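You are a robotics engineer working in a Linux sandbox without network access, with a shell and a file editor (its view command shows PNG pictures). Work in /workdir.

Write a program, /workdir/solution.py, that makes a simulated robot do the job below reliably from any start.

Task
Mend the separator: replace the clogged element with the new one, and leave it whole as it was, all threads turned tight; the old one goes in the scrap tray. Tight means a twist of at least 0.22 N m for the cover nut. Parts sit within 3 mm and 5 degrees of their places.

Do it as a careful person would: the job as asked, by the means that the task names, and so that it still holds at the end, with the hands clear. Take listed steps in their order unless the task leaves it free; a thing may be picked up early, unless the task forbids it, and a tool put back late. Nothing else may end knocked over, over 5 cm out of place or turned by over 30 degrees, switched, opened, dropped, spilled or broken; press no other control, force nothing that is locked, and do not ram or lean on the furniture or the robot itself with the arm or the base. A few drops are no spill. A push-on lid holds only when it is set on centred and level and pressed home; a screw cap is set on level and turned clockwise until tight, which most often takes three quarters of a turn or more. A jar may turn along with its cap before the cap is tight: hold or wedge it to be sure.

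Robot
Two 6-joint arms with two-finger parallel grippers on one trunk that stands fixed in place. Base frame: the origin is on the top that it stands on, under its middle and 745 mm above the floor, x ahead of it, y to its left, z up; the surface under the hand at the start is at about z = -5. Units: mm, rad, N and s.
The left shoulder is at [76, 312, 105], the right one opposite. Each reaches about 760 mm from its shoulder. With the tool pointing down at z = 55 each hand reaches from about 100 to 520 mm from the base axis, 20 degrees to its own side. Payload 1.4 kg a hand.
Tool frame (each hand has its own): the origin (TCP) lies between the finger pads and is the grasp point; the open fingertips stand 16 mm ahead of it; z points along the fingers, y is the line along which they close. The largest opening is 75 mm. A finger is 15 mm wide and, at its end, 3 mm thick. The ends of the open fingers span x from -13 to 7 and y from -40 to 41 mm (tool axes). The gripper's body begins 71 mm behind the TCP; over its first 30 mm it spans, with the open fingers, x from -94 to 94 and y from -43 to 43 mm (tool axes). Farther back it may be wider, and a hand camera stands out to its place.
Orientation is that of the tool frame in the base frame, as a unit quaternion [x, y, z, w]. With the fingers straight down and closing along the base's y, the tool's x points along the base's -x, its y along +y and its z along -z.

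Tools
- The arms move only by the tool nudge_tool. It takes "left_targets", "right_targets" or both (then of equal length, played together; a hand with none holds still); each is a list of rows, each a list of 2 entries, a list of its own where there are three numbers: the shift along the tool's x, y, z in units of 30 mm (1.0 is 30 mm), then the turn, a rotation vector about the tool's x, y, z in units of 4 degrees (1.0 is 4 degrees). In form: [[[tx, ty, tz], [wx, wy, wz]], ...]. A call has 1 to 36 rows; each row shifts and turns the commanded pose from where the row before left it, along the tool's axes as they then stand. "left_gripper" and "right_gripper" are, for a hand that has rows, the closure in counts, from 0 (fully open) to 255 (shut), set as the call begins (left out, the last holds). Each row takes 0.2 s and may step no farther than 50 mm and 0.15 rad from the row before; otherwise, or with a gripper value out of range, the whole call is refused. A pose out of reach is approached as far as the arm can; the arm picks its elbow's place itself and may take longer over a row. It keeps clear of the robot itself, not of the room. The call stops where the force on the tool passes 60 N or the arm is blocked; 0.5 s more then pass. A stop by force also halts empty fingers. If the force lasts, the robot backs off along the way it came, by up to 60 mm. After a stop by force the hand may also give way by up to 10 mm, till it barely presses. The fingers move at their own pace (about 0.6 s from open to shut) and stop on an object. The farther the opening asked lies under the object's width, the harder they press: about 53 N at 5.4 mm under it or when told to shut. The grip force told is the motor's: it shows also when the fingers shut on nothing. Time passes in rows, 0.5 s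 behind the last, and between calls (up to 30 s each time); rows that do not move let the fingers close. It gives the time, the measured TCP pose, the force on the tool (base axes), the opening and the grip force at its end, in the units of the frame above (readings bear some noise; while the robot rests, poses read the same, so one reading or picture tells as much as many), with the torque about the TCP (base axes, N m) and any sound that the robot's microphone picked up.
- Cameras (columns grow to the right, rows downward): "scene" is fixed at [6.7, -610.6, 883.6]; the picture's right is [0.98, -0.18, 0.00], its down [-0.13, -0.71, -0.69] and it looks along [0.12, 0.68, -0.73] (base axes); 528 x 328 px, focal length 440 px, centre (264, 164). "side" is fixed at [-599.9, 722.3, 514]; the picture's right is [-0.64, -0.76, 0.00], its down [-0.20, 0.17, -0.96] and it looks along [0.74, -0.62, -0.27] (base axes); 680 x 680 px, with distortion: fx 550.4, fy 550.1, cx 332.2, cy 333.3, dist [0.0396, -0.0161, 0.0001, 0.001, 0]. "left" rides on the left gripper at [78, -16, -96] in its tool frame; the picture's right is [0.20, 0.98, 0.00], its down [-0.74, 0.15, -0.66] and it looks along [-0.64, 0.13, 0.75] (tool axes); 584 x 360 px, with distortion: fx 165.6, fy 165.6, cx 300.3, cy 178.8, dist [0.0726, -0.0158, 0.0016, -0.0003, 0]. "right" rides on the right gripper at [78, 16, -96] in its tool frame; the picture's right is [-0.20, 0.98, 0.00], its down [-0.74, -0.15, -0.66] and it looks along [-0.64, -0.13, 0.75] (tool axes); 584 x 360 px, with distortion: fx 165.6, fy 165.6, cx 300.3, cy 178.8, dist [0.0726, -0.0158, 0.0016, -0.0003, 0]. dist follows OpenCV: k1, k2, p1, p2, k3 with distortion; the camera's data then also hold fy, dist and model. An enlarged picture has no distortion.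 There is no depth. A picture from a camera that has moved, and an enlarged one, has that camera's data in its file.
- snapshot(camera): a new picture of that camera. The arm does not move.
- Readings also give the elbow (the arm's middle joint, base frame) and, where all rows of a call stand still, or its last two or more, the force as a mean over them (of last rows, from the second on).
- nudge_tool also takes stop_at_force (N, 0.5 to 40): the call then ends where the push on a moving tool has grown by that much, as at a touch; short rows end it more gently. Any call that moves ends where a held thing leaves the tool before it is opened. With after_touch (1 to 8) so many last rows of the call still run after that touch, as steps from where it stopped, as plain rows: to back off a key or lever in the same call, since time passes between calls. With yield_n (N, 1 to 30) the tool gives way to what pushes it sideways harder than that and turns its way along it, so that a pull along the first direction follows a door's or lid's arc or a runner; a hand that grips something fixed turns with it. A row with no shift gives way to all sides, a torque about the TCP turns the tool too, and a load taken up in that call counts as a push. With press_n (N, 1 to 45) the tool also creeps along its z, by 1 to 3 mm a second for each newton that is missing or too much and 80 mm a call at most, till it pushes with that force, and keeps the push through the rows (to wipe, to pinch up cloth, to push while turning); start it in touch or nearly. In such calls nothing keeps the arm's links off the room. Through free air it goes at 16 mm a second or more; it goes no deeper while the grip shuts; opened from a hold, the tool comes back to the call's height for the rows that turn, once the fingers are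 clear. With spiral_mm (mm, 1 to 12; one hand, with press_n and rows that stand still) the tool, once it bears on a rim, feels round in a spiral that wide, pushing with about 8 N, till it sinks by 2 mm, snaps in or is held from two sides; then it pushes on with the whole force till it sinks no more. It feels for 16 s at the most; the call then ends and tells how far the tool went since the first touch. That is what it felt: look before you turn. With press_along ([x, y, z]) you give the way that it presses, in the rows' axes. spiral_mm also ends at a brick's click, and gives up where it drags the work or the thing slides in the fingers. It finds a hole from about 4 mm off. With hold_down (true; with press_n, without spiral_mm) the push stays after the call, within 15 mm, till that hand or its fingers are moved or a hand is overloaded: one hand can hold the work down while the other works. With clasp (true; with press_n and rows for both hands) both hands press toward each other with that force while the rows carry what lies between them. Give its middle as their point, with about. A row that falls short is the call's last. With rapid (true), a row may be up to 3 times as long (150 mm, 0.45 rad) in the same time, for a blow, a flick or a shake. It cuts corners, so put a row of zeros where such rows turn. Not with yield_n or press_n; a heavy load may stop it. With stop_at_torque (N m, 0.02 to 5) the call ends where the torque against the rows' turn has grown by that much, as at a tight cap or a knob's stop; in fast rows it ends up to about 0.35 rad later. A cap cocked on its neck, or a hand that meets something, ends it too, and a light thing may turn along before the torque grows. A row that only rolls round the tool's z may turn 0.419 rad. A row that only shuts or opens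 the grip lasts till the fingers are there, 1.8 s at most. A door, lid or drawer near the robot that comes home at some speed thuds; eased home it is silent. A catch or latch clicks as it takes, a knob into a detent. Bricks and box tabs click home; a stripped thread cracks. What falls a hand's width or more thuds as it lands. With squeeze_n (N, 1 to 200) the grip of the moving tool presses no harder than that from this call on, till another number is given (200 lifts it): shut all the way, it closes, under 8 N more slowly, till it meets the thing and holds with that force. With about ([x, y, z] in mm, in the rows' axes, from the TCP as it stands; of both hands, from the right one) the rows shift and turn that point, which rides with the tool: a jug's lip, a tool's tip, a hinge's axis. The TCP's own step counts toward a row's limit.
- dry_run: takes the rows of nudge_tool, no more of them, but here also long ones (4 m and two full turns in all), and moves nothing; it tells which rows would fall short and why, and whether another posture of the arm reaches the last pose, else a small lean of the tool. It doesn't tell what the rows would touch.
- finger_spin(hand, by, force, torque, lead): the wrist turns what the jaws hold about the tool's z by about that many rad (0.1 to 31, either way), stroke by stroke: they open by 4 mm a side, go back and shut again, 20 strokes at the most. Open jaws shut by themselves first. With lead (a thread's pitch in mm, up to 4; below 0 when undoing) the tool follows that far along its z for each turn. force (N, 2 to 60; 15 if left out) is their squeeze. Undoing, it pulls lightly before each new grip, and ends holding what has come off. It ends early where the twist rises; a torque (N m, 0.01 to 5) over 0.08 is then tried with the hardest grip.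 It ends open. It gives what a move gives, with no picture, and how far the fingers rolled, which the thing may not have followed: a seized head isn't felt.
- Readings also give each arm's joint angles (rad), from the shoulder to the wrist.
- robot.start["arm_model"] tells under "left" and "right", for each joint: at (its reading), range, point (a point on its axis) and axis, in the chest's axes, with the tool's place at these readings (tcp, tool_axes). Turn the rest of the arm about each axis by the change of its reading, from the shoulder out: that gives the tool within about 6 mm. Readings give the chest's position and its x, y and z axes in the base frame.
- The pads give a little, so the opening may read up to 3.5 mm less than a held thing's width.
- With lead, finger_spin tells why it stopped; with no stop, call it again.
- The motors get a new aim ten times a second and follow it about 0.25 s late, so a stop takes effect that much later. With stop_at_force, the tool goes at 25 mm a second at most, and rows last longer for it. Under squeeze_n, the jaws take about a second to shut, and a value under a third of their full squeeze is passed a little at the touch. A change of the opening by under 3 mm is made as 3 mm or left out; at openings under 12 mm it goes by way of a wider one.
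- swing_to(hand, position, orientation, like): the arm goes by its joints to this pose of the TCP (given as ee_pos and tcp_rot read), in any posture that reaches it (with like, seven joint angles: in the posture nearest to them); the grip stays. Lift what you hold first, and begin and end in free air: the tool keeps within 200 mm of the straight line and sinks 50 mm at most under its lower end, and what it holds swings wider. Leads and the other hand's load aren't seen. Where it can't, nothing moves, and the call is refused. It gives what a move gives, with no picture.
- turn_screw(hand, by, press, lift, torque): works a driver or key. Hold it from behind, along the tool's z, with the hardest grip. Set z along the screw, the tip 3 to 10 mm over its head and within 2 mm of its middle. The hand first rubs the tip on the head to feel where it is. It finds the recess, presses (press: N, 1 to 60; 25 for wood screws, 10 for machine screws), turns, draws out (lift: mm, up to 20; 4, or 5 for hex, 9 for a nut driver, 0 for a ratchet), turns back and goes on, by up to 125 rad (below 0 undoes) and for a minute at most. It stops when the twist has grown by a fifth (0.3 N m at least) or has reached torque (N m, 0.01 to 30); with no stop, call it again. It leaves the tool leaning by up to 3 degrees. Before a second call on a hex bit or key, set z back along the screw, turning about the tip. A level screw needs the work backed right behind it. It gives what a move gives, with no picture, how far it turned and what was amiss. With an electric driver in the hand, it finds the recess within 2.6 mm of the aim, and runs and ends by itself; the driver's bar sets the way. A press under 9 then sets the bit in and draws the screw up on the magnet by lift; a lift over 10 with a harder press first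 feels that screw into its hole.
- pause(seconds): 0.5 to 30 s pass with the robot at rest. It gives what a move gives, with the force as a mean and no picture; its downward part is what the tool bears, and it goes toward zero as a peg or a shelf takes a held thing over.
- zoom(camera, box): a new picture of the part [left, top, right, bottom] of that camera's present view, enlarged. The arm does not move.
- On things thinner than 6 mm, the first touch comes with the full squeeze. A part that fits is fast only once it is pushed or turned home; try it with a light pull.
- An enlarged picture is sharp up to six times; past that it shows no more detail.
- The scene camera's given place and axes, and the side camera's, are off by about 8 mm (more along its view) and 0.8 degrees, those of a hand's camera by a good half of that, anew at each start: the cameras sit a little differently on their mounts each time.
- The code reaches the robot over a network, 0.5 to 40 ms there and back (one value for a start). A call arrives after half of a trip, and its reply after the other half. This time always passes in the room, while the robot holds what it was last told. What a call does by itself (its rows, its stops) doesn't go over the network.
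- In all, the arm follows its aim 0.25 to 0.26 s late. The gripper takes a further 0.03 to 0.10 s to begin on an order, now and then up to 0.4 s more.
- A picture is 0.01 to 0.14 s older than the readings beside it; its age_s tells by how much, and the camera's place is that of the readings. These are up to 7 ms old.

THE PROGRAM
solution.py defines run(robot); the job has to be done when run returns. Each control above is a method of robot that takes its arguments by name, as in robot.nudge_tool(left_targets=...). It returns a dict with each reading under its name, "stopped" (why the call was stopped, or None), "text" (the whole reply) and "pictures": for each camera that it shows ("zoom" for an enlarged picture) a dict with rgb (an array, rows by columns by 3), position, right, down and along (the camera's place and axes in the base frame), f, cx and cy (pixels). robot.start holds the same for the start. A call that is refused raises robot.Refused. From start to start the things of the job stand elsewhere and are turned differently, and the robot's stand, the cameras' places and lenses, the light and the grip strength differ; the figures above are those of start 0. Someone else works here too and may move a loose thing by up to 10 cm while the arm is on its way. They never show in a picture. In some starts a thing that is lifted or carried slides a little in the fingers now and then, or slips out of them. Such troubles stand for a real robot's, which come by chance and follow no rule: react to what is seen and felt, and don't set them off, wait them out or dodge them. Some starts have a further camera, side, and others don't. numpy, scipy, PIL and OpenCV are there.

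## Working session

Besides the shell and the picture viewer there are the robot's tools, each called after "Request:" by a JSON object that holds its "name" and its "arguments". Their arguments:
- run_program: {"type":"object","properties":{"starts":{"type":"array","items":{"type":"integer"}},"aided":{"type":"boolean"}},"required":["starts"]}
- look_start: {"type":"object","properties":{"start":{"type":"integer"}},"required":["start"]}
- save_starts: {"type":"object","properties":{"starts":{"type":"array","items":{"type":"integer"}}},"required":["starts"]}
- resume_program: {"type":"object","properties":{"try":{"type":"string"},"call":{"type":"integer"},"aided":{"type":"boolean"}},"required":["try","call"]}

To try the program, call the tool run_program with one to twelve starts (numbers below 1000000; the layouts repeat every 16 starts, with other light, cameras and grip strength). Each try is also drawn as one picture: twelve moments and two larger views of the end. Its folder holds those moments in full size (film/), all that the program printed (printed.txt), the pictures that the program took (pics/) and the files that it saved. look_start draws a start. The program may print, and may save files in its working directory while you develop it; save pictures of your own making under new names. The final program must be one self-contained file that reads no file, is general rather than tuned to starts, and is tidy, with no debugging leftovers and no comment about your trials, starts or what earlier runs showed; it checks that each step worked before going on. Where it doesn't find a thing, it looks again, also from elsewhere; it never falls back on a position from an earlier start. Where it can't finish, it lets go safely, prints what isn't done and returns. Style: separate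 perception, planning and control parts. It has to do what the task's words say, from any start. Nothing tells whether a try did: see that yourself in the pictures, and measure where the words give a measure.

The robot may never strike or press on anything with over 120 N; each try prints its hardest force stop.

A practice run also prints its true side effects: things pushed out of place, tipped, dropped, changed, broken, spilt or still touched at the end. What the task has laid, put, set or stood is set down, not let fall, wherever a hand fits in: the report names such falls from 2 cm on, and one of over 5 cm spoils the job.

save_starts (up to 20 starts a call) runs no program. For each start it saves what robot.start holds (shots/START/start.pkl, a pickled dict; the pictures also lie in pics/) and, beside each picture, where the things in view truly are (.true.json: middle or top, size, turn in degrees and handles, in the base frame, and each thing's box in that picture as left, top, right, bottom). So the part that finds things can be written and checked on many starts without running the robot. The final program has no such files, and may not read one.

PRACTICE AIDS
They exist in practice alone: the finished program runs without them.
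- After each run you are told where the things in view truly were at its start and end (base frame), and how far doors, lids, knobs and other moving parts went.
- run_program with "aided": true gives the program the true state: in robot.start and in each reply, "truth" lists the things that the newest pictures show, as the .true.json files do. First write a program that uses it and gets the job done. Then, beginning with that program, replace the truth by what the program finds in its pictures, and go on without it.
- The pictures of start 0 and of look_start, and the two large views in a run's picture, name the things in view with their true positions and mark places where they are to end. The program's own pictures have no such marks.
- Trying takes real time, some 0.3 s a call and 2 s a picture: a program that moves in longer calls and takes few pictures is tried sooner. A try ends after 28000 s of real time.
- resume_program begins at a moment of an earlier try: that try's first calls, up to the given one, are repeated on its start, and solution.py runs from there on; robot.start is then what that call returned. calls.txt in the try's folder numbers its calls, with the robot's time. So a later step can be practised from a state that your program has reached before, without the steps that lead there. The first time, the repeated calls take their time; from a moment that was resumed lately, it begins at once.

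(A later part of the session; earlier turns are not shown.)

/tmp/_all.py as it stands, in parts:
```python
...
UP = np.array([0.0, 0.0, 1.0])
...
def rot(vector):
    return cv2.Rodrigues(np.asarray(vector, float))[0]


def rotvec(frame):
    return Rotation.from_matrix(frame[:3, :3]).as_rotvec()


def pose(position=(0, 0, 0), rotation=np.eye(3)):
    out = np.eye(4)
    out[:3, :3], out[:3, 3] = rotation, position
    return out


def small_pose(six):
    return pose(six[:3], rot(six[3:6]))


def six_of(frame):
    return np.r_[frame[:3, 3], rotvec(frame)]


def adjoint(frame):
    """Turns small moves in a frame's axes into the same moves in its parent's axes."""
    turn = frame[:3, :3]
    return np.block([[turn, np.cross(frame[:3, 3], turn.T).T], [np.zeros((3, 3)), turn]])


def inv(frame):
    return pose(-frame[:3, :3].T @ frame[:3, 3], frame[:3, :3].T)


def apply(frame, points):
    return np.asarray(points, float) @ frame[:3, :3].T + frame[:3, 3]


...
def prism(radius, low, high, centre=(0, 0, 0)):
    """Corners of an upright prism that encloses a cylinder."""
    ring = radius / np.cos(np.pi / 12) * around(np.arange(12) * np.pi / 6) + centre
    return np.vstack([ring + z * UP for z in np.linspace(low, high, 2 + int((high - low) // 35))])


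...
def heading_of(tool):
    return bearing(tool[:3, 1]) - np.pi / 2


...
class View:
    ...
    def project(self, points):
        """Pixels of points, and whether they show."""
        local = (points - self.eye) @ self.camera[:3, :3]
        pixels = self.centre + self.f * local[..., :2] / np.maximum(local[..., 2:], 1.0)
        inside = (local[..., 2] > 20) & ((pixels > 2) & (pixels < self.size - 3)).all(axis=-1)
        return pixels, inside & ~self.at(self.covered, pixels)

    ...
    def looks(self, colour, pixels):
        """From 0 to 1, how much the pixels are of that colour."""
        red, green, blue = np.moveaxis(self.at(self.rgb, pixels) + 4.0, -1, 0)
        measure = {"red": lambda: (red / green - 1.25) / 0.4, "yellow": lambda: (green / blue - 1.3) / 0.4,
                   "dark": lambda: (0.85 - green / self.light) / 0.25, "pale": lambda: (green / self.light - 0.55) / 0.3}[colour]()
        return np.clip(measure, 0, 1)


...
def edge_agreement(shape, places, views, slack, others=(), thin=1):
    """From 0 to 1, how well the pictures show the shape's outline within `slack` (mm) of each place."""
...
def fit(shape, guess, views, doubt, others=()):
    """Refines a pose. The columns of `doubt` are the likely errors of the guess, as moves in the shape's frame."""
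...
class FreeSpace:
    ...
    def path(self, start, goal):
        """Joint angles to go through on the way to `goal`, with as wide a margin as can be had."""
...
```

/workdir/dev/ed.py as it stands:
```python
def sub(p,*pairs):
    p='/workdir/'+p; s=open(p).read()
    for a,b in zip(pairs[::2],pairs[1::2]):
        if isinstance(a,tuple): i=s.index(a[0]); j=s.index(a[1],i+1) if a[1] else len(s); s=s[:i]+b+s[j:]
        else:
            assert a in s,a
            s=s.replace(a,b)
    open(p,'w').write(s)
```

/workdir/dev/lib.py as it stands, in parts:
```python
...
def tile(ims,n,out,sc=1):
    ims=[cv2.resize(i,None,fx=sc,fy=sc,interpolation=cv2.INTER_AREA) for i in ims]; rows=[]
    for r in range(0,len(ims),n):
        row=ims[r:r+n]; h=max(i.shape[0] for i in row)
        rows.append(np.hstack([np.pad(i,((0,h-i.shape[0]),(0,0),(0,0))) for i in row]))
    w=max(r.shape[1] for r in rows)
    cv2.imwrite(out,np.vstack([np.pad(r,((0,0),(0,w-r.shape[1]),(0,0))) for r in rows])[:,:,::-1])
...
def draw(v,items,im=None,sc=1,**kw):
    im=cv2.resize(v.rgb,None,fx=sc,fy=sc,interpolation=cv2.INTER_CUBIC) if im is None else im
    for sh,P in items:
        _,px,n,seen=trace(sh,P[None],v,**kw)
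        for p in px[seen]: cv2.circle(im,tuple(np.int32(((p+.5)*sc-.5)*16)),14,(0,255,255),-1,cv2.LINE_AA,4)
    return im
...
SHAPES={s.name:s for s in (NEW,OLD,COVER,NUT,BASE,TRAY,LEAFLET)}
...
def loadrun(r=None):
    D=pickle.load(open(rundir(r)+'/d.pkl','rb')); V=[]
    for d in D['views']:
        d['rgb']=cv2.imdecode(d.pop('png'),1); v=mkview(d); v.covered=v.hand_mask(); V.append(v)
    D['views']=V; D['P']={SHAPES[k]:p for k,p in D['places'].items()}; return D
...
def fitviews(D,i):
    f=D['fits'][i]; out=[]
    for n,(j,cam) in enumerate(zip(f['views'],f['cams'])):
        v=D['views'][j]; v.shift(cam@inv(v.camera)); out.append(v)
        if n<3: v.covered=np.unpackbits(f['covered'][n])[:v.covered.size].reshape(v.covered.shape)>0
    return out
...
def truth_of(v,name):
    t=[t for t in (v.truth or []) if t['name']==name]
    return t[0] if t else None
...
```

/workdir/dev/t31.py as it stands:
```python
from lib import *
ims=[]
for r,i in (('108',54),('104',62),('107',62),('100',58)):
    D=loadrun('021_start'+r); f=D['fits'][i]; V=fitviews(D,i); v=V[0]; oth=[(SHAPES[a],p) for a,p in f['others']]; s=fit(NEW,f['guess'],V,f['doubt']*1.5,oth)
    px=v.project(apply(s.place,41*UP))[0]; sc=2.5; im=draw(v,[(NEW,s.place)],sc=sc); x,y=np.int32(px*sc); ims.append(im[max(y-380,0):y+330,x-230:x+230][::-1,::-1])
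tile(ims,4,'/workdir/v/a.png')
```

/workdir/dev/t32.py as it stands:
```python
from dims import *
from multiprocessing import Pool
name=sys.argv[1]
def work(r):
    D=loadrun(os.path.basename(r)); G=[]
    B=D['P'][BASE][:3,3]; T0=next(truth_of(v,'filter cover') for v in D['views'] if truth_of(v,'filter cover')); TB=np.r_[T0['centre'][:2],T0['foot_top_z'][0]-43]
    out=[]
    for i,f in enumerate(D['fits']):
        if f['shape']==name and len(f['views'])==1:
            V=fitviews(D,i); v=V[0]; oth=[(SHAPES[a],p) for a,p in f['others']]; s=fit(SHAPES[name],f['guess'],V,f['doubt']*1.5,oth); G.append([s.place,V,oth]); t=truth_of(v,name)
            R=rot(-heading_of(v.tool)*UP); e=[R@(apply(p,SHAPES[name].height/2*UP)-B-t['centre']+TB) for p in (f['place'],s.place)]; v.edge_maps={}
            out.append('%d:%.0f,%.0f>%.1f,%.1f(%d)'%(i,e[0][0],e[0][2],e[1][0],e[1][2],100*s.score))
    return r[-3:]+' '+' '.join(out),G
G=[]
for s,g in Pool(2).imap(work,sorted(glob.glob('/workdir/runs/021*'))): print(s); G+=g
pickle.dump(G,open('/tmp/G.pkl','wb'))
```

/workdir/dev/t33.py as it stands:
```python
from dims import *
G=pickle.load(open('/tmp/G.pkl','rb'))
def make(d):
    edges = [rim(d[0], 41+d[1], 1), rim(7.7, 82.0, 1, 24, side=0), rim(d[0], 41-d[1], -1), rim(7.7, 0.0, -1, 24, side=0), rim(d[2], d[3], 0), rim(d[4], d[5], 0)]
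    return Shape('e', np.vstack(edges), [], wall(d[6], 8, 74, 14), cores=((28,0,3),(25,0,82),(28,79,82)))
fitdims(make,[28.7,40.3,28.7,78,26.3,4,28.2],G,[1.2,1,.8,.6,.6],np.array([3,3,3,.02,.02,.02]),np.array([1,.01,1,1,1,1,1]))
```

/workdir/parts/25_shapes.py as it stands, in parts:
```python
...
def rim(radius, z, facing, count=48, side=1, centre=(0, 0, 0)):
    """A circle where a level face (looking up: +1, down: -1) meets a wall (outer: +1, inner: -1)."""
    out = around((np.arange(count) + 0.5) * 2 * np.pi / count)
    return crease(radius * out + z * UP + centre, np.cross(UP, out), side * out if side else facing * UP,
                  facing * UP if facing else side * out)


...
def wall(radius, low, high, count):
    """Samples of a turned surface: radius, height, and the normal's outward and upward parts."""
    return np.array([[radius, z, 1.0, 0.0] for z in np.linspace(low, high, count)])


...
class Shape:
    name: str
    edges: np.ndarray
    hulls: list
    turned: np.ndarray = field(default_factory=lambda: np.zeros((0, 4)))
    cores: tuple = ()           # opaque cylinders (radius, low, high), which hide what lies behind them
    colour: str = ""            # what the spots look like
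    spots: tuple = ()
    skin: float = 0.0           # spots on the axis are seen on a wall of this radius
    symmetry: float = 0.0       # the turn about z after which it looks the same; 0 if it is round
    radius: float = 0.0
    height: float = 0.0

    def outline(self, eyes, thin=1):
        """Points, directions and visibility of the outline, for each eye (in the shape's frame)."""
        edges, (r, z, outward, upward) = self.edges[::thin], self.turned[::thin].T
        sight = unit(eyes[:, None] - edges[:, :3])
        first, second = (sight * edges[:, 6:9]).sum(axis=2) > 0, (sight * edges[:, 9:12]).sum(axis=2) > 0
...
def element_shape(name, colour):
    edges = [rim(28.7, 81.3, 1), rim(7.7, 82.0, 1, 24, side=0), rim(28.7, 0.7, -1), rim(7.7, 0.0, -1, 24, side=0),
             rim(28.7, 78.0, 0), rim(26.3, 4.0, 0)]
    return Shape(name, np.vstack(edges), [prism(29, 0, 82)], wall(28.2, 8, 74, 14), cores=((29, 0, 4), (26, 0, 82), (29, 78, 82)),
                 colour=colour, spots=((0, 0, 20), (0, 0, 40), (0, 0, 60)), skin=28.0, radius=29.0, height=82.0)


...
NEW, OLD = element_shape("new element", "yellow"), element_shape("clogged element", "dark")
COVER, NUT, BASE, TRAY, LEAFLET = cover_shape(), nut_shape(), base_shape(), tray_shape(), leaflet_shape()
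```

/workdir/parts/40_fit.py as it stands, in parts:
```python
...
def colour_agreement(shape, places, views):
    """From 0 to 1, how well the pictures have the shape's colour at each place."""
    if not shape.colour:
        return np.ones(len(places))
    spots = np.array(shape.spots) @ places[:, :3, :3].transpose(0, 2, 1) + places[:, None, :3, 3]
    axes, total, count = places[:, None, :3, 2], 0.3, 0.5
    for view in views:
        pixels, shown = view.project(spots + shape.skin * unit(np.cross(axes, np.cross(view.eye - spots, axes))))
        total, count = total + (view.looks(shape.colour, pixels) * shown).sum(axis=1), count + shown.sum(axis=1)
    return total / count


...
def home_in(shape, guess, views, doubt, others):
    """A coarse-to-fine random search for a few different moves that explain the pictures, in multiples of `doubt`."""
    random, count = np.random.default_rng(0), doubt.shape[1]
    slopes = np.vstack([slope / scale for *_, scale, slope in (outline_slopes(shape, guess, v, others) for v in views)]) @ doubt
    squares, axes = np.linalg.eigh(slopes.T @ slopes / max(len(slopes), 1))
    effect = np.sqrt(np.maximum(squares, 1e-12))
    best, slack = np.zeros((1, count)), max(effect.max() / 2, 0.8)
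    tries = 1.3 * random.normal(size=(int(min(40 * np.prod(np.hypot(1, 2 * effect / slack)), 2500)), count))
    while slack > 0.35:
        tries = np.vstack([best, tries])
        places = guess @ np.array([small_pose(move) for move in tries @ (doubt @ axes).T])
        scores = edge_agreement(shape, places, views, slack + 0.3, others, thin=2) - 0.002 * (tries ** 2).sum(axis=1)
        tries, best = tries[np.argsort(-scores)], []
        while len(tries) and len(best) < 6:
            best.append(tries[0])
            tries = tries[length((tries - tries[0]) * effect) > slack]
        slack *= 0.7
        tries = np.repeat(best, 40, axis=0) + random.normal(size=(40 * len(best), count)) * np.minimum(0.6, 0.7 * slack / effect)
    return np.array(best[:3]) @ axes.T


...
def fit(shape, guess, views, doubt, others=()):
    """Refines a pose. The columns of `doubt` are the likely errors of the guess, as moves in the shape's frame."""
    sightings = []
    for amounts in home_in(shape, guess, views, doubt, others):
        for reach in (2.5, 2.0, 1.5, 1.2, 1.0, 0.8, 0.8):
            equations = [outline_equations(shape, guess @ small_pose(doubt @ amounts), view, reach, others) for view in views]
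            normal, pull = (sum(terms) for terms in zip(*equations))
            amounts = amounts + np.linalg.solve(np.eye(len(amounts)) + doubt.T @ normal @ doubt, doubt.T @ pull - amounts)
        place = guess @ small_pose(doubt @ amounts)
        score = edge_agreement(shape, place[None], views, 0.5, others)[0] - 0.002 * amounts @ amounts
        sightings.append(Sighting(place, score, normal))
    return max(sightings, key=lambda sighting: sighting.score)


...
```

View /workdir/v/a.png

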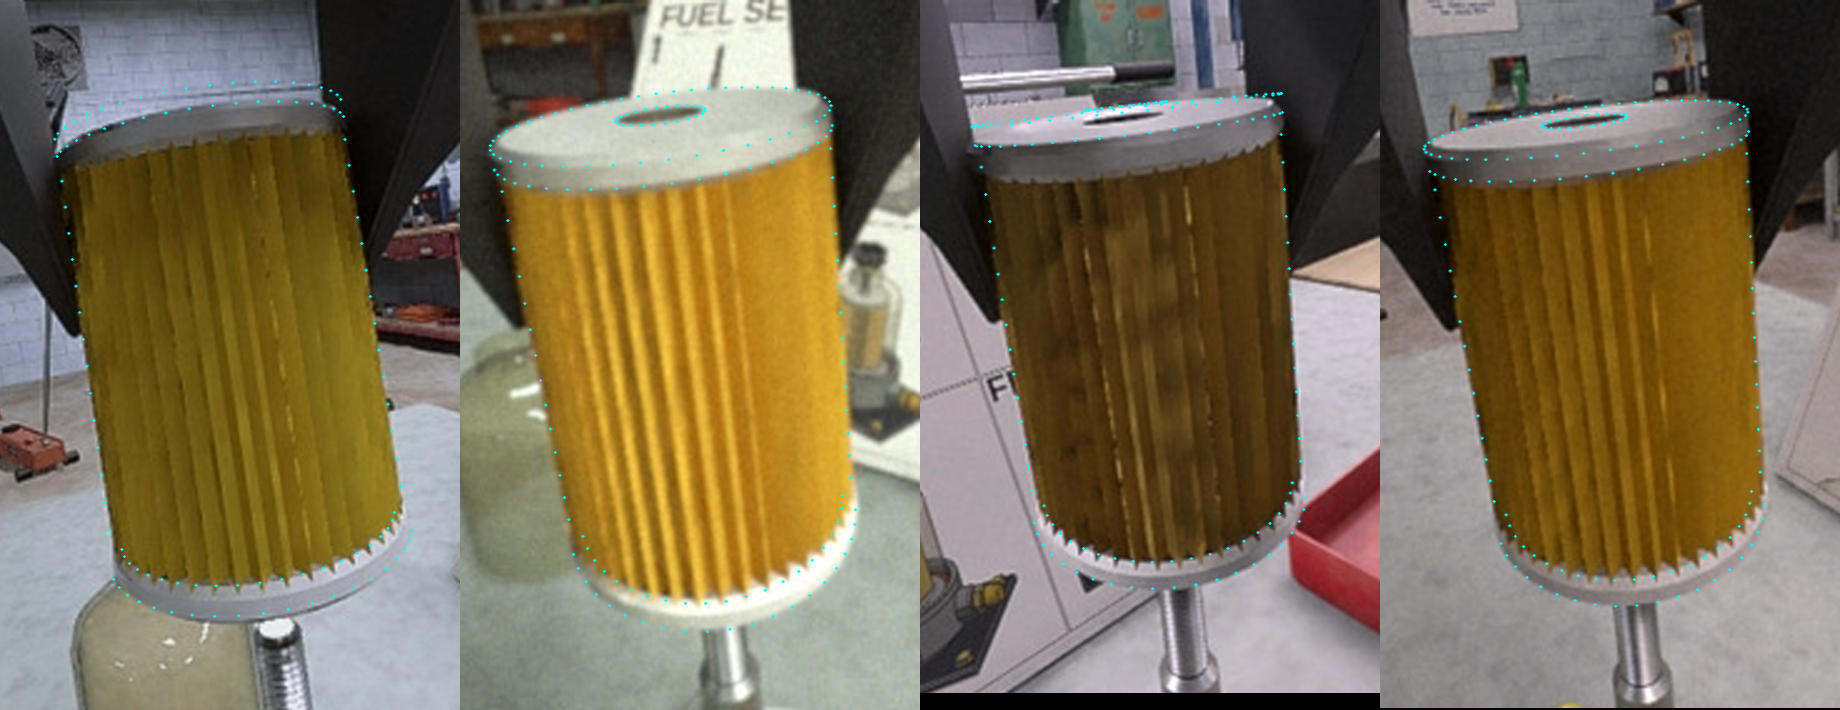

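```bash
cd /workdir/dev && cat > _e.py <<'E'
from ed import sub
sub('parts/25_shapes.py',("    edges = [rim(28.7, 81.3","                 colour=colour"),'''    edges = [rim(28.9, 81.2, 1), rim(7.7, 82.0, 1, 24, side=0), rim(28.9, 0.8, -1), rim(7.7, 0.0, -1, 24, side=0),
             rim(29.0, 78.0, 0), rim(27.0, 4.6, 0)]
    return Shape(name, np.vstack(edges), [prism(29, 0, 82)], wall(28.6, 8, 74, 14), cores=((29, 0, 4), (26, 0, 82), (29, 78, 82)),
''')
E
python _e.py; python t32.py "new element" | cut -c1-260;  sed -i 's/\[28.7,40.3,28.7,78,26.3,4,28.2\]/[29,40.2,29,78,27,4.6,28.6]/; s/np.array(\[1,.01,1/np.array([.01,1,1/' t33.py; python t33.py|tail -2; cat > t34.py <<'E'
from lib import *
for r,i in (('108',54),('108',62),('107',62),('112',58)):
    D=loadrun('021_start'+r); f=D['fits'][i]; V=fitviews(D,i); v=V[0]; oth=[(SHAPES[a],p) for a,p in f['others']]; R=rot(-heading_of(v.tool)*UP); res=[]
    for dx in (-3,0,3):
        for dz in (-6,-4,-2,0,2):
            s=fit(NEW,pose(R.T@[dx,0,dz])@f['guess'],V,f['doubt']*.5,oth); res.append((round(float(edge_agreement(NEW,s.place[None],V,.5)[0]),3),(R@(apply(s.place,41*UP)-apply(f['guess'],41*UP))).round(1).tolist(),np.degrees(R@s.place[:3,2])[0].round(1).item()))
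    print(r,i,sorted(res)[::-1][:12:2])
E
python t34.py
```

```text
100 52:-1,-0>-0.8,-0.1(70) 53:-2,0>-1.5,0.3(59) 54:1,3>-2.2,3.0(50) 56:3,2>0.1,2.3(58) 58:5,2>1.4,2.3(53) 60:2,3>-0.9,3.1(55) 62:2,2>-0.2,2.2(56) 64:2,2>1.7,2.5(52) 66:0,-0>-0.1,-0.0(51)
102 54:1,1>1.4,1.2(69) 55:1,1>-1.8,2.1(53) 56:0,2>0.5,1.6(57) 58:4,-1>1.6,-0.6(59) 60:0,-0>0.7,-0.2(63) 62:1,0>1.1,0.2(61) 64:1,0>1.4,0.1(62) 66:1,-0>0.9,-0.4(61) 68:0,0>0.7,0.0(65)
104 52:0,0>0.9,0.3(68) 53:2,1>2.0,0.8(58) 54:1,1>1.5,1.3(54) 56:3,-0>0.7,-0.1(60) 58:1,-0>0.7,-0.1(62) 60:3,-0>0.9,0.2(58) 62:0,1>0.5,0.6(59) 64:0,0>0.6,0.1(60)
107 54:-3,1>-1.7,0.9(69) 55:-1,1>-1.3,1.4(53) 56:-1,1>-0.6,1.4(56) 58:4,1>-1.6,2.0(51) 60:1,2>-1.7,1.8(52) 62:5,2>-1.3,2.3(55) 64:4,3>4.5,-3.1(53) 66:5,3>1.1,2.8(53) 68:-1,-1>-0.4,-1.0(60)
108 50:1,1>0.5,1.4(65) 51:2,1>2.5,0.9(55) 52:2,2>1.9,1.4(48) 54:2,0>-0.4,2.3(42) 56:2,0>3.0,0.6(47) 58:4,4>1.5,0.1(46) 60:4,4>1.9,0.4(45) 62:3,5>1.5,1.1(45)
110 58:-10,-1>-10.5,-0.6(0) 59:-13,-9>-23.5,-2.7(19)
111 54:-0,0>1.3,-0.6(67) 55:2,-0>2.2,-0.2(53) 56:1,-0>1.3,-0.0(56) 58:2,0>0.3,0.3(59) 60:3,-0>0.4,0.1(59) 62:0,1>0.4,0.6(60) 64:0,-0>0.5,-0.5(61)
112 54:1,2>0.4,1.9(58) 55:3,2>2.7,1.6(56) 56:2,0>2.4,0.6(44) 58:1,1>1.7,1.0(43) 60:1,0>1.6,0.3(46) 62:-0,0>0.5,0.7(46) 64:-1,-0>-0.7,-0.3(54)
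114 54:62,1>64.9,1.7(2) 55:67,0>35.3,2.6(5)
115 54:-1,2>-0.7,1.8(67) 55:1,1>0.9,1.4(54) 56:1,0>0.6,0.0(48) 58:3,-1>3.0,-0.8(46) 60:2,-1>2.5,-1.3(48) 62:4,2>5.2,2.3(44) 64:-1,-0>-0.4,-0.4(55)
0.6 [29.01 40.09 29.03 77.9  27.9   5.97 28.64] 0.15
0.6 [29.01 40.08 29.03 77.9  28.03  6.14 28.63] 0.15
108 54 [(0.477, [1.3, 1.0, -0.2], 1.3), (0.468, [-1.9, 1.3, 1.8], 2.2), (0.464, [-1.9, 1.6, 1.9], 1.6), (0.451, [1.4, 1.1, -0.3], 1.6), (0.428, [0.7, 1.1, 0.2], 2.5), (0.414, [-0.2, 1.2, -0.2], -0.2)]
108 62 [(0.479, [-0.9, 1.1, -4.3], 1.6), (0.476, [-1.1, 1.1, -4.2], 1.3), (0.473, [-1.3, 1.2, -4.0], 0.7), (0.47, [-1.3, 1.2, -4.0], 0.7), (0.459, [-1.5, 1.3, -4.0], 0.3), (0.385, [-2.1, 1.4, -1.0], 0.3)]
107 62 [(0.566, [-2.5, 0.5, -0.0], 0.2), (0.562, [-2.4, 0.6, -0.0], 0.3), (0.559, [-2.5, 0.6, -0.0], 0.1), (0.555, [-2.4, 0.6, -0.0], 0.2), (0.533, [3.9, -0.6, -0.1], -0.3), (0.531, [3.9, -0.5, -0.0], -0.3)]
112 58 [(0.461, [0.4, -1.1, 1.7], 1.3), (0.452, [0.4, -1.0, 1.7], 1.4), (0.445, [-0.0, -1.1, 1.7], 0.8), (0.427, [-0.1, -1.1, 1.9], 0.5), (0.418, [-1.1, -1.0, 1.8], -0.9), (0.365, [-2.6, -0.9, -2.5], 2.7)]
```

```bash
cd /workdir/dev && cat > _e.py <<'E'
from ed import sub
sub('parts/25_shapes.py',"rim(27.0, 4.6, 0)","rim(27.6, 5.5, 0)","rim(28.9, 81.2, 1)","rim(29.0, 81.1, 1)","rim(28.9, 0.8, -1)","rim(29.0, 0.9, -1)",
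"    spots: tuple = ()\n","    spots: tuple = ()\n    blanks: tuple = ()          # places that lack the colour\n",
"colour=colour, spots=((0, 0, 20), (0, 0, 40), (0, 0, 60)), skin=28.0, radius=29.0, height=82.0)",
"colour=colour, spots=tuple(np.outer([8.5, 25, 42, 59, 76], UP)), blanks=(3 * UP, 79.5 * UP), skin=28.0,\n                 radius=29.0, height=82.0)")
sub('parts/40_fit.py',"np.array(shape.spots) @","np.array(shape.spots + shape.blanks) @",
"    axes, total, count = places[:, None, :3, 2], 0.3, 0.5\n","    axes, blank, total, count = places[:, None, :3, 2], np.arange(spots.shape[1]) >= len(shape.spots), 0.3, 0.5\n",
"        total, count = total + (view.looks(shape.colour, pixels) * shown).sum(axis=1), count + shown.sum(axis=1)",
"        total = total + (np.abs(view.looks(shape.colour, pixels) - blank) * shown).sum(axis=1)\n        count = count + shown.sum(axis=1)",
"        tries, best = tries[np.argsort(-scores)], []","        tries, best = tries[np.argsort(-scores - 0.5 * colour_agreement(shape, places, views))], []",
"key=lambda sighting: sighting.score)","key=lambda sighting: sighting.score + 0.5 * colour_agreement(shape, sighting.place[None], views)[0])")
E
python _e.py; python t32.py "new element" | sed 's/:[-0-9,]*>/:/g' | cut -c1-260;  python t32.py "clogged element" | sed 's/:[-0-9,]*>/:/g' | cut -c1-260; python t32.py "cover nut" | sed 's/ [0-9]*:[-0-9,]*>/ /g' | cut -c1-330
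```

```text
100 52:-0.7,-0.1(72) 53:-1.5,0.3(62) 54:-1.4,1.0(52) 56:0.8,0.4(56) 58:2.2,0.4(53) 60:-0.2,1.1(56) 62:0.6,0.3(58) 64:-0.2,0.5(54) 66:-0.1,0.0(52)
102 54:1.7,1.2(70) 55:1.4,1.4(59) 56:0.4,1.6(56) 58:1.5,-0.5(63) 60:0.6,-0.1(62) 62:1.0,0.3(61) 64:1.2,0.2(62) 66:0.8,-0.3(63) 68:0.8,0.0(66)
104 52:1.0,0.3(68) 53:2.0,0.7(59) 54:1.3,1.4(54) 56:0.7,-0.1(60) 58:0.7,-0.0(62) 60:0.9,0.2(60) 62:0.6,0.7(60) 64:0.6,0.2(62)
107 54:-1.5,0.9(70) 55:-1.2,1.3(54) 56:-0.6,1.4(56) 58:-0.8,0.0(51) 60:4.7,-4.1(50) 62:5.2,-3.5(48) 64:4.3,-3.1(49) 66:4.8,-3.0(51) 68:-0.3,-0.9(61)
108 50:0.5,1.4(66) 51:2.5,0.9(61) 52:2.1,1.3(54) 54:2.6,0.2(44) 56:2.3,0.5(49) 58:0.9,0.0(47) 60:1.4,0.3(46) 62:1.0,0.9(49)
110 58:-5.0,2.9(0) 59:-30.9,-0.7(18)
111 54:1.4,-0.7(68) 55:2.2,-0.3(56) 56:1.3,0.0(58) 58:0.3,0.4(60) 60:0.5,0.1(61) 62:0.4,0.6(63) 64:0.6,-0.5(61)
112 54:1.2,1.8(59) 55:2.6,1.7(57) 56:2.6,0.6(53) 58:1.1,0.8(47) 60:1.0,0.2(47) 62:0.0,0.6(46) 64:-0.7,-0.1(56)
114 54:59.5,-0.3(2) 55:59.7,1.2(0)
115 54:-0.7,1.8(68) 55:0.9,1.4(58) 56:0.8,0.1(52) 58:3.3,-0.8(50) 60:2.7,-1.3(53) 62:5.1,2.3(48) 64:-0.3,-0.4(54)
100 45:0.5,-0.6(65) 47:0.7,-0.6(51) 49:0.3,2.0(54) 50:1.3,0.9(56) 51:1.8,0.2(71)
102 47:0.3,-0.2(60) 49:-0.0,-0.1(52) 51:1.6,-0.3(63) 52:0.3,1.9(58) 53:0.2,1.2(69)
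104 45:0.7,-1.1(58) 47:1.0,-0.9(47) 49:1.6,0.1(64) 50:-0.3,0.8(56) 51:-0.4,-0.5(67)
107 47:0.4,-1.0(59) 49:1.2,-0.7(47) 51:-3.2,3.4(53) 52:-1.9,0.3(50) 53:-0.4,-0.0(71)
108 43:0.3,0.2(66) 45:0.6,-0.4(49) 47:2.0,0.1(59) 48:-1.0,1.9(55) 49:-0.8,1.1(73)
110 51:0.8,-0.5(59) 53:1.7,-0.8(46) 55:2.3,-1.1(49) 56:0.6,2.1(47) 57:0.0,0.5(71)
111 47:0.2,-0.6(61) 49:0.1,-0.5(49) 51:1.1,0.5(62) 52:2.0,1.4(67) 53:2.6,0.1(74)
112 47:0.1,-0.1(64) 49:0.8,-0.7(47) 51:1.4,-0.2(43) 52:-0.7,1.2(48) 53:-0.9,0.9(68)
114 47:-0.2,-0.2(60) 49:0.6,-0.8(43) 51:-1.4,1.0(50) 52:2.8,1.3(49) 53:1.3,0.8(67)
115 47:0.6,-0.5(63) 49:0.8,-0.7(53) 51:1.4,-0.1(62) 52:-1.8,0.7(61) 53:-1.1,0.7(73)
100 0.1,1.1(63) -0.6,1.5(53) -0.7,2.1(55) -0.8,1.9(53) -1.4,2.0(52) -0.7,1.2(51) 0.5,1.2(56) 0.6,0.2(57) 1.0,-0.1(54) 0.6,0.4(53) -0.0,0.9(53) 3.9,-1.2(55) 3.0,-1.0(51) -1.0,1.1(56) 0.2,0.7(64) 0.7,0.5(64) -1.2,0.5(47) -0.9,1.1(51) -0.8,1.3(49) 0.4,0.5(54) 0.8,0.4(51)
102 0.3,0.1(63) 0.2,0.1(52) 0.1,0.4(55) 0.1,0.6(52) 0.1,0.9(57) 1.1,0.2(45) 1.4,-0.0(49) 0.7,0.7(55) 0.1,1.7(61) 0.0,0.9(60) 1.2,1.8(60) 1.2,1.2(58) 0.4,-0.3(57) 0.2,-0.2(54) 0.2,0.7(55) 1.5,0.2(66) 0.7,0.7(65) 0.5,-0.5(56) 0.9,0.1(58) 0.9,-0.1(56) 0.9,-0.4(52) 1.1,0.3(46) 0.8,0.4(61)
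104 0.7,0.5(62) -0.3,1.2(41) -0.4,0.9(42) -0.3,1.4(41) 0.3,1.3(44) -0.1,0.9(35) -1.2,-0.5(54) -1.0,-0.4(56)
107 -0.3,0.8(55) -0.9,1.1(51) -0.5,0.2(46) -1.2,0.5(52) -1.0,0.8(59) -0.8,0.6(54) -0.1,0.5(55) -0.5,0.2(55) 0.4,0.8(63) -0.5,0.3(61) -0.2,1.0(64) -0.2,0.6(59) -0.4,-0.6(56) 0.1,-1.1(56) -0.3,-0.3(55) 0.1,-0.2(59) -0.5,-0.1(58) 0.3,-1.2(59) 0.3,-0.3(52) 0.6,-0.5(50) 0.6,-0.8(56) 0.1,-0.6(44) 0.3,-0.4(61)
108 0.3,0.7(65) -0.5,1.2(47) -0.9,2.0(46) 0.2,1.0(53) -0.2,1.7(53) -2.4,2.1(60) -1.4,2.1(61)
110 0.5,-0.0(64) 0.2,1.0(52) -0.2,0.3(43) -0.1,0.7(51) -0.5,1.1(42) -0.2,0.4(47) -0.6,0.9(48) -1.0,1.0(47) 1.0,0.4(46) -0.8,-0.7(56) 0.7,-0.8(64)
111 -0.0,0.7(58) 0.0,1.1(52) 0.4,1.8(52) -0.4,1.3(48) -0.3,1.0(48) -0.3,0.9(48) -0.2,0.9(48) 1.0,1.0(56) 2.0,0.6(61) 0.3,0.0(60) 1.6,-0.5(55) 1.9,0.1(52) 0.7,-0.1(54) 0.5,-0.5(52) 0.1,0.1(54) -0.3,0.3(58) -0.3,0.1(55) -0.4,0.4(57) -0.3,0.8(53) -1.3,1.0(53) -0.1,0.2(61)
112 0.4,1.3(56) -1.0,1.6(50) -1.2,1.4(42) -1.2,1.3(49) -1.1,1.1(55) -1.4,0.9(45) -1.2,1.4(47) -3.3,0.6(54) -3.5,0.4(61)
114 -0.2,0.8(58) -0.8,0.9(60) -1.6,1.2(39) -0.6,1.2(55) -0.5,1.4(51) -0.9,0.7(59) -0.8,0.9(59) -2.5,0.3(58) -1.7,0.5(59)
115 0.3,0.8(65) -0.4,1.1(49) -0.3,0.5(55) -0.5,0.8(49) -0.3,1.2(54) 0.5,0.6(48) -0.1,1.2(54) -3.8,-0.9(55) -2.6,-0.1(60)
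```

```bash
cd /workdir/dev && sed -i "s/(('108',54),('104',62),('107',62),('100',58))/(('107',60),('107',62),('115',62))/" t31.py && python t31.py && sed -i "s/(('108',54),('108',62),('107',62),('112',58))/(('107',60),('107',62),('115',62))/; s/res.append((round/res.append((round(colour_agreement(NEW,s.place[None],V)[0].item(),2),round/" t34.py && python t34.py
```

```text
107 60 [(0.97, 0.517, [-0.2, 1.6, -5.5], 1.3), (0.97, 0.514, [-0.3, 1.6, -5.5], 1.3), (0.97, 0.509, [-0.0, 1.4, -5.6], 1.5), (0.97, 0.504, [-0.4, 1.6, -5.4], 1.0), (0.97, 0.457, [-3.1, 1.5, -3.5], -2.3), (0.84, 0.536, [-3.9, 1.8, 0.2], 0.1)]
107 62 [(0.97, 0.502, [3.9, -0.3, -5.8], 1.4), (0.97, 0.499, [3.7, -0.5, -5.8], 0.6), (0.97, 0.481, [3.1, -0.6, -5.5], -0.8), (0.97, 0.461, [0.4, -0.1, -3.4], -2.8), (0.84, 0.537, [-2.5, 0.5, -0.0], 0.3), (0.84, 0.523, [-2.4, 0.5, -0.1], 0.3)]
115 62 [(0.97, 0.487, [2.6, -0.5, 3.7], 0.6), (0.97, 0.483, [2.7, -0.5, 3.7], 0.6), (0.97, 0.476, [2.2, -0.5, 3.9], -0.1), (0.97, 0.402, [-0.2, -0.2, 3.0], 1.1), (0.84, 0.31, [-3.4, 0.7, 2.1], 2.3), (0.69, 0.282, [1.6, -0.4, -1.6], 1.7)]
```

View /workdir/v/a.png

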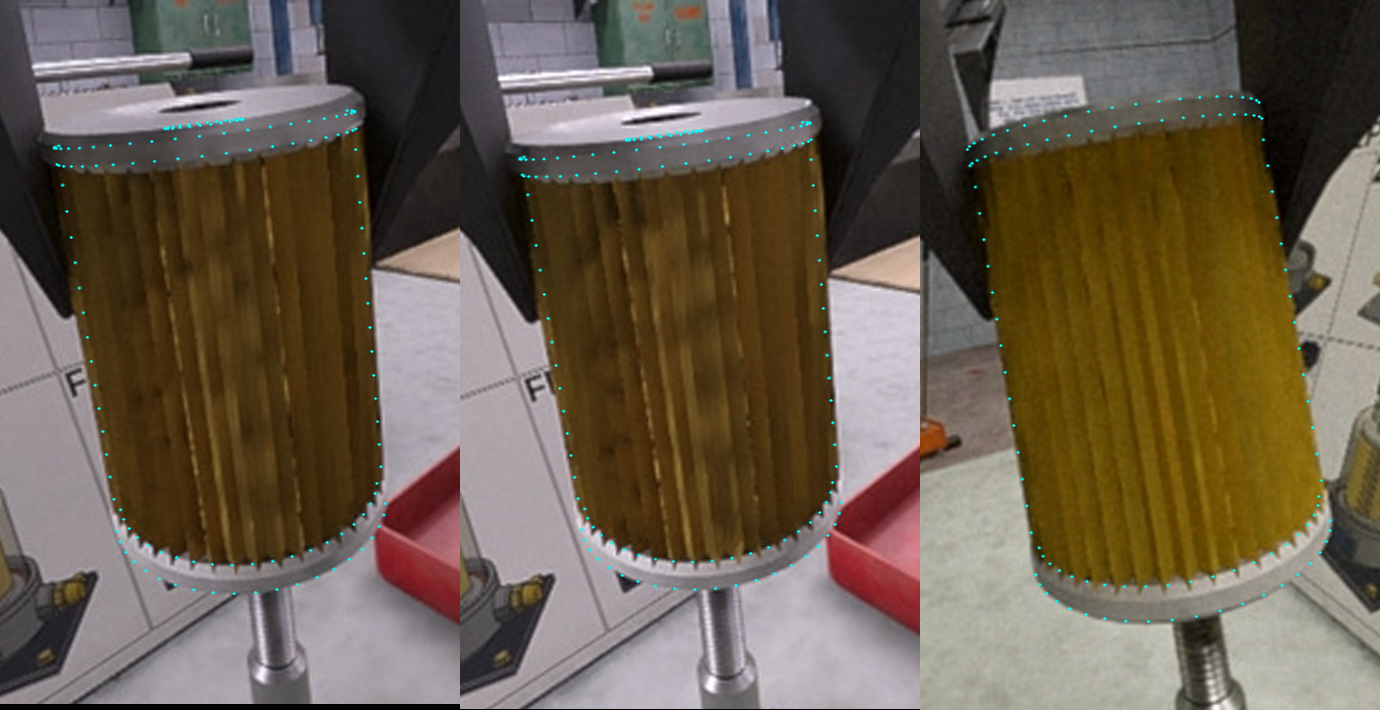

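```bash
cd /workdir/dev && cat > t34.py <<'E'
from lib import *
from scipy.optimize import differential_evolution as de
ims=[]
for r,i in (('107',60),('107',62),('115',62),('108',54)):
    D=loadrun('021_start'+r); f=D['fits'][i]; V=fitviews(D,i); v=V[0]; R=rot(heading_of(v.tool)*UP); C=pose(apply(f['guess'],41*UP),R)
    mk=lambda X:np.array([C@small_pose(np.r_[x[:3],np.radians(x[3:]),0])@pose(-41*UP) for x in X.T])
    o=de(lambda X:-edge_agreement(NEW,mk(X),V,.5)-.5*colour_agreement(NEW,mk(X),V),[(-7,7),(-3,3),(-7,7),(-3,3),(-6,6)],vectorized=True,updating='deferred',popsize=100,maxiter=80,polish=False,seed=0,strategy='rand1bin')
    P=mk(o.x[:,None]); print(r,i,o.x,edge_agreement(NEW,P,V,.5),colour_agreement(NEW,P,V),'guess tilt',np.degrees(R.T@f['guess'][:3,2]),np.linalg.lstsq(f['doubt'][:5],six_of(inv(f['guess'])@P[0]@pose(rotation=rot(-rotvec(inv(f['guess'])@P[0])[2]*UP)))[:5],rcond=None)[0])
    px=v.project(apply(P[0],41*UP))[0]; sc=2.5; im=draw(v,[(NEW,P[0])],sc=sc); x,y=np.int32(px*sc); ims.append(im[max(y-380,0):y+330,x-230:x+230][::-1,::-1])
tile(ims,4,'/workdir/v/a.png')
E
python t34.py
```

```text
107 60 [-0.33  1.37 -5.32  0.53  0.91] [0.55] [0.97] guess tilt [-0.37  0.   57.29] [ 1.52  0.82  2.05 -0.76  0.56  0.53]
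107 62 [-0.83  0.1  -2.19 -1.69 -5.16] [0.53] [0.97] guess tilt [-0.11 -0.01 57.3 ] [ 1.73  0.47  0.17  2.36 -2.2  -1.82]
115 62 [ 2.55 -0.49  3.86 -1.11 -0.65] [0.54] [0.97] guess tilt [-0.26 -0.08 57.3 ] [-2.25 -0.01 -0.31  1.33 -0.17 -1.58]
108 54 [ 0.75  1.37  0.11 -1.19  0.2 ] [0.51] [0.97] guess tilt [ 0.59 -0.02 57.29] [-0.24  1.18  0.2   1.33 -0.17 -1.63]
```

View /workdir/v/a.png

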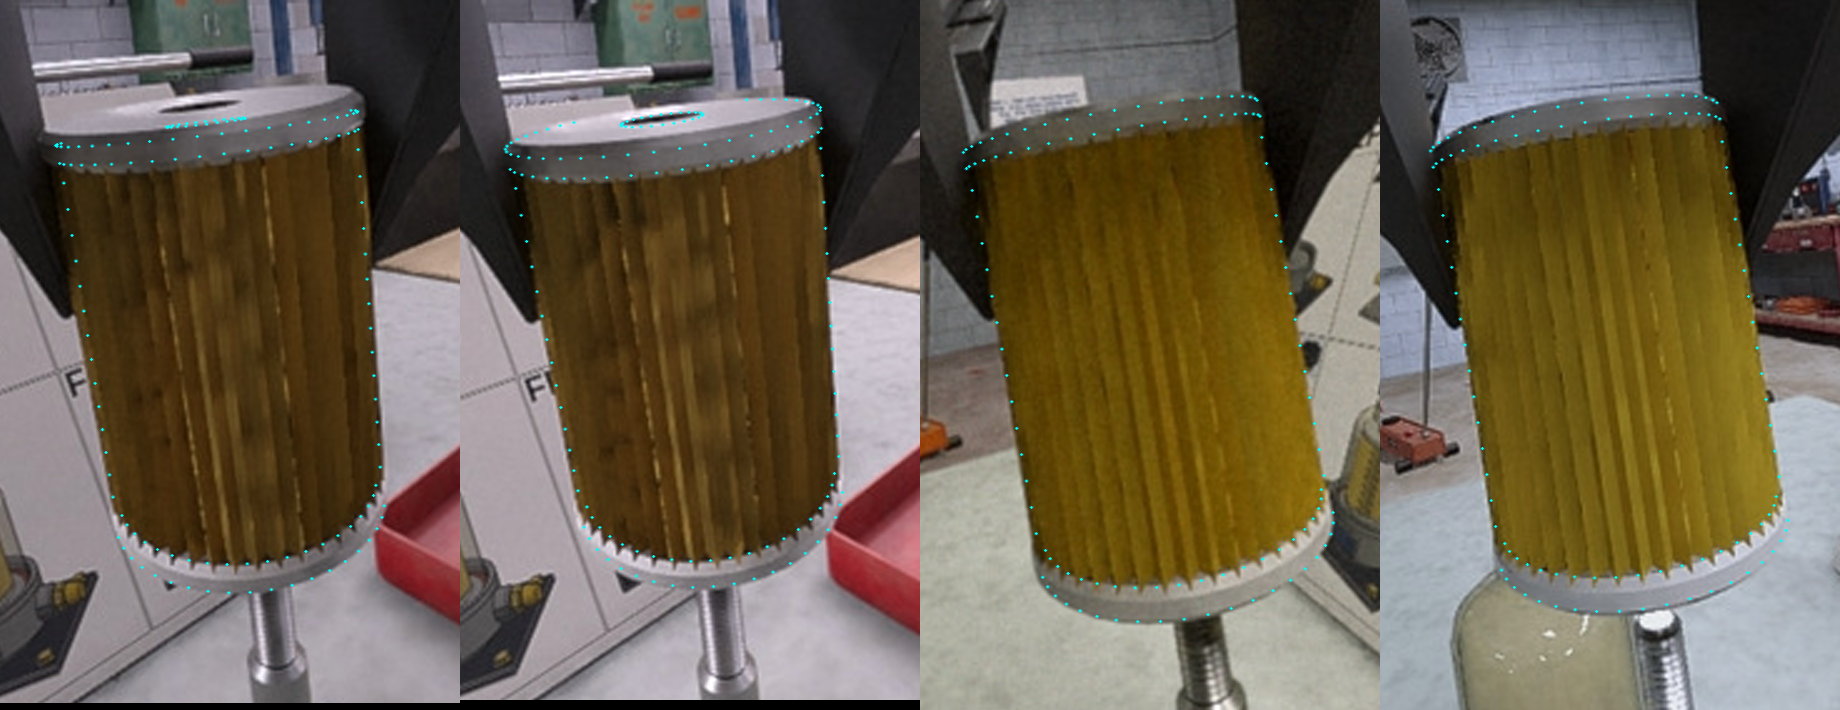

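```bash
cd /workdir/dev && cat > _e.py <<'E'
from ed import sub
sub('parts/25_shapes.py',"rim(29.0, 78.0, 0)","rim(28.3, 77.0, 0)","[8.5, 25, 42, 59, 76]","[8.5, 25, 42, 59, 75]","79.5 * UP","78.7 * UP")
E
python _e.py; python t34.py; python t32.py "new element" | sed 's/:[-0-9,]*>/:/g' | cut -c1-260;  sed -i 's/\[29,40.2,29,78,27,4.6,28.6\]/[29,40.2,28.3,77,27.6,5.5,28.6]/' t33.py; python t33.py|tail -2
```

```text
107 60 [-5.52  2.59 -1.64 -0.58 -5.6 ] [0.59] [0.97] guess tilt [-0.37  0.   57.29] [ 3.57  1.86 -1.35  0.76 -2.28 -0.65]
107 62 [-1.02  0.32 -1.99 -1.4  -5.4 ] [0.57] [0.97] guess tilt [-0.11 -0.01 57.3 ] [ 1.78  0.55  0.01  1.96 -2.31 -1.51]
115 62 [ 2.48 -0.02  4.29 -1.55 -1.68] [0.57] [0.97] guess tilt [-0.26 -0.08 57.3 ] [-2.26  0.42 -0.61  1.82 -0.62 -2.18]
108 54 [0.36 1.09 0.06 1.29 1.94] [0.56] [0.97] guess tilt [ 0.59 -0.02 57.29] [-0.33  0.44  0.26 -1.43  0.59  1.69]
100 52:-0.7,-0.1(71) 53:-1.6,0.5(62) 54:-0.7,0.8(50) 56:0.8,0.4(59) 58:5.9,-4.1(51) 60:6.2,-3.4(47) 62:6.9,-4.1(52) 64:-0.1,0.5(57) 66:1.3,-0.3(46)
102 54:1.7,1.2(71) 55:1.4,1.4(62) 56:0.5,1.6(57) 58:1.5,-0.5(63) 60:0.6,-0.1(62) 62:1.0,0.3(62) 64:1.3,0.2(60) 66:0.9,-0.3(61) 68:0.9,0.1(66)
104 52:1.0,0.3(68) 53:2.0,0.7(61) 54:1.3,1.5(54) 56:0.8,-0.1(60) 58:0.8,0.0(60) 60:1.1,0.3(58) 62:0.7,0.7(60) 64:0.7,0.2(61)
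107 54:-1.5,0.9(70) 55:-1.2,1.4(58) 56:-0.7,1.4(58) 58:-0.8,0.0(54) 60:4.9,-4.1(51) 62:5.1,-3.5(50) 64:4.3,-3.1(50) 66:5.1,-3.1(54) 68:-0.2,-0.8(62)
108 50:0.8,1.6(64) 51:1.2,1.9(60) 52:1.4,1.9(60) 54:2.1,0.5(51) 56:2.0,0.6(56) 58:1.3,-0.2(53) 60:1.4,0.3(54) 62:0.9,1.0(56)
110 58:-6.2,2.9(1) 59:-31.1,-0.6(18)
111 54:1.4,-0.6(68) 55:2.1,-0.2(59) 56:1.2,0.0(59) 58:0.4,0.4(60) 60:0.5,0.1(60) 62:0.4,0.6(63) 64:0.7,-0.5(60)
112 54:1.2,2.1(60) 55:1.3,2.6(58) 56:2.2,0.9(55) 58:1.5,0.5(53) 60:1.4,-0.1(51) 62:-0.0,0.7(49) 64:-0.5,0.2(52)
114 54:59.3,0.1(3) 55:45.4,-2.6(0)
115 54:-0.3,2.0(66) 55:1.0,1.4(56) 56:0.1,0.7(55) 58:3.2,-0.8(50) 60:2.5,-1.4(54) 62:4.4,2.6(49) 64:-0.0,0.0(54)
0.6 [29.02 40.17 28.41 77.21 28.39  6.44 28.66] 0.17
0.6 [29.02 40.16 28.41 77.22 28.44  6.5  28.66] 0.17
```

```bash
cd /workdir/dev && cat > _e.py <<'E'
from ed import sub
sub('parts/25_shapes.py',"rim(28.3, 77.0, 0)","rim(28.4, 77.2, 0)","rim(27.6, 5.5, 0)","rim(28.2, 6.2, 0)")
E
python _e.py; cat > t35.py <<'E'
"""in-hand fits from perturbed guesses"""
from lib import *
from multiprocessing import Pool
name=sys.argv[1]; S=SHAPES[name]
def work(r):
    D=loadrun(os.path.basename(r)); rng=np.random.default_rng(1)
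    B=D['P'][BASE][:3,3]; T0=next(truth_of(v,'filter cover') for v in D['views'] if truth_of(v,'filter cover')); TB=np.r_[T0['centre'][:2],T0['foot_top_z'][0]-43]
    out=[]; E=[]
    for i,f in enumerate(D['fits']):
        if f['shape']==name and len(f['views'])==1 and f['doubt'][4,4]!=0:
            V=fitviews(D,i); v=V[0]; oth=[(SHAPES[a],p) for a,p in f['others']]; t=truth_of(v,name)
            g=pose(B+t['centre']-TB-S.height/2*UP+rng.normal(size=3)*[1.5,1.5,2],rot(rotvec(f['place'])[2]*UP)); d=adjoint(inv(g)@v.tool)@np.diag([2.5,1.5,2.5,.01,.05,.01]); t0=time.process_time()
            s=fit(S,g,V,d,oth); R=rot(-heading_of(v.tool)*UP); e=R@(apply(s.place,S.height/2*UP)-B-t['centre']+TB); v.edge_maps={}
            out.append('%d:%.1f,%.1f t%.0f/%d(%d)'%(i,e[0],e[2],np.degrees(R@s.place[:3,2])[0],t['tilt'],100*s.score)); E.append([*e,time.process_time()-t0])
    return r[-3:]+' '+' '.join(out),E
G=[]
for s,g in Pool(2).imap(work,sorted(glob.glob('/workdir/runs/021*'))):
    if g: print(s); G+=g
print(np.mean(G,0),np.std(G,0))
E
python t35.py "new element"
```

```text
100 54:-1.3,0.9 t-1/0(48) 56:0.8,0.4 t-5/4(57) 58:-0.4,0.4 t-4/4(55) 60:-0.2,1.2 t-5/3(57) 62:0.5,0.3 t-5/4(56) 64:-0.1,0.5 t-5/4(55)
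102 56:0.3,1.7 t-2/0(55) 58:1.5,-0.5 t-0/1(62) 60:0.6,-0.1 t1/2(61) 62:0.9,0.3 t-0/1(61) 64:1.2,0.2 t0/1(59) 66:0.8,-0.3 t-0/1(60)
104 54:1.3,1.4 t-1/0(54) 56:0.7,-0.0 t0/1(59) 58:0.8,0.0 t1/2(61) 60:1.1,0.3 t1/2(59) 62:0.7,0.7 t1/2(58) 64:0.7,0.2 t0/1(61)
107 56:-0.7,1.4 t-2/0(57) 58:-0.9,0.0 t0/2(53) 60:4.4,-3.9 t1/4(48) 62:5.0,-3.5 t1/4(49) 64:4.0,-3.0 t1/4(51) 66:4.7,-3.0 t2/4(54)
108 52:1.0,1.8 t0/1(59) 54:1.6,0.5 t2/0(49) 56:1.5,0.6 t1/0(51) 58:0.5,-0.0 t2/1(53) 60:1.0,0.2 t1/1(55) 62:1.1,0.6 t-0/2(57)
111 56:1.2,0.0 t-1/0(59) 58:0.4,0.4 t1/1(60) 60:0.5,0.1 t1/2(59) 62:0.4,0.6 t1/2(63)
112 56:1.8,0.9 t2/1(57) 58:1.5,0.3 t-2/2(52) 60:0.7,0.2 t1/1(51) 62:-0.4,0.6 t-0/2(52)
115 56:-0.2,0.7 t1/0(55) 58:3.1,-0.9 t-1/1(49) 60:2.6,-1.4 t-0/0(53) 62:4.4,2.5 t-1/0(48)
[ 1.17 -0.16  0.08  0.3 ] [1.48 0.72 1.3  0.02]
```

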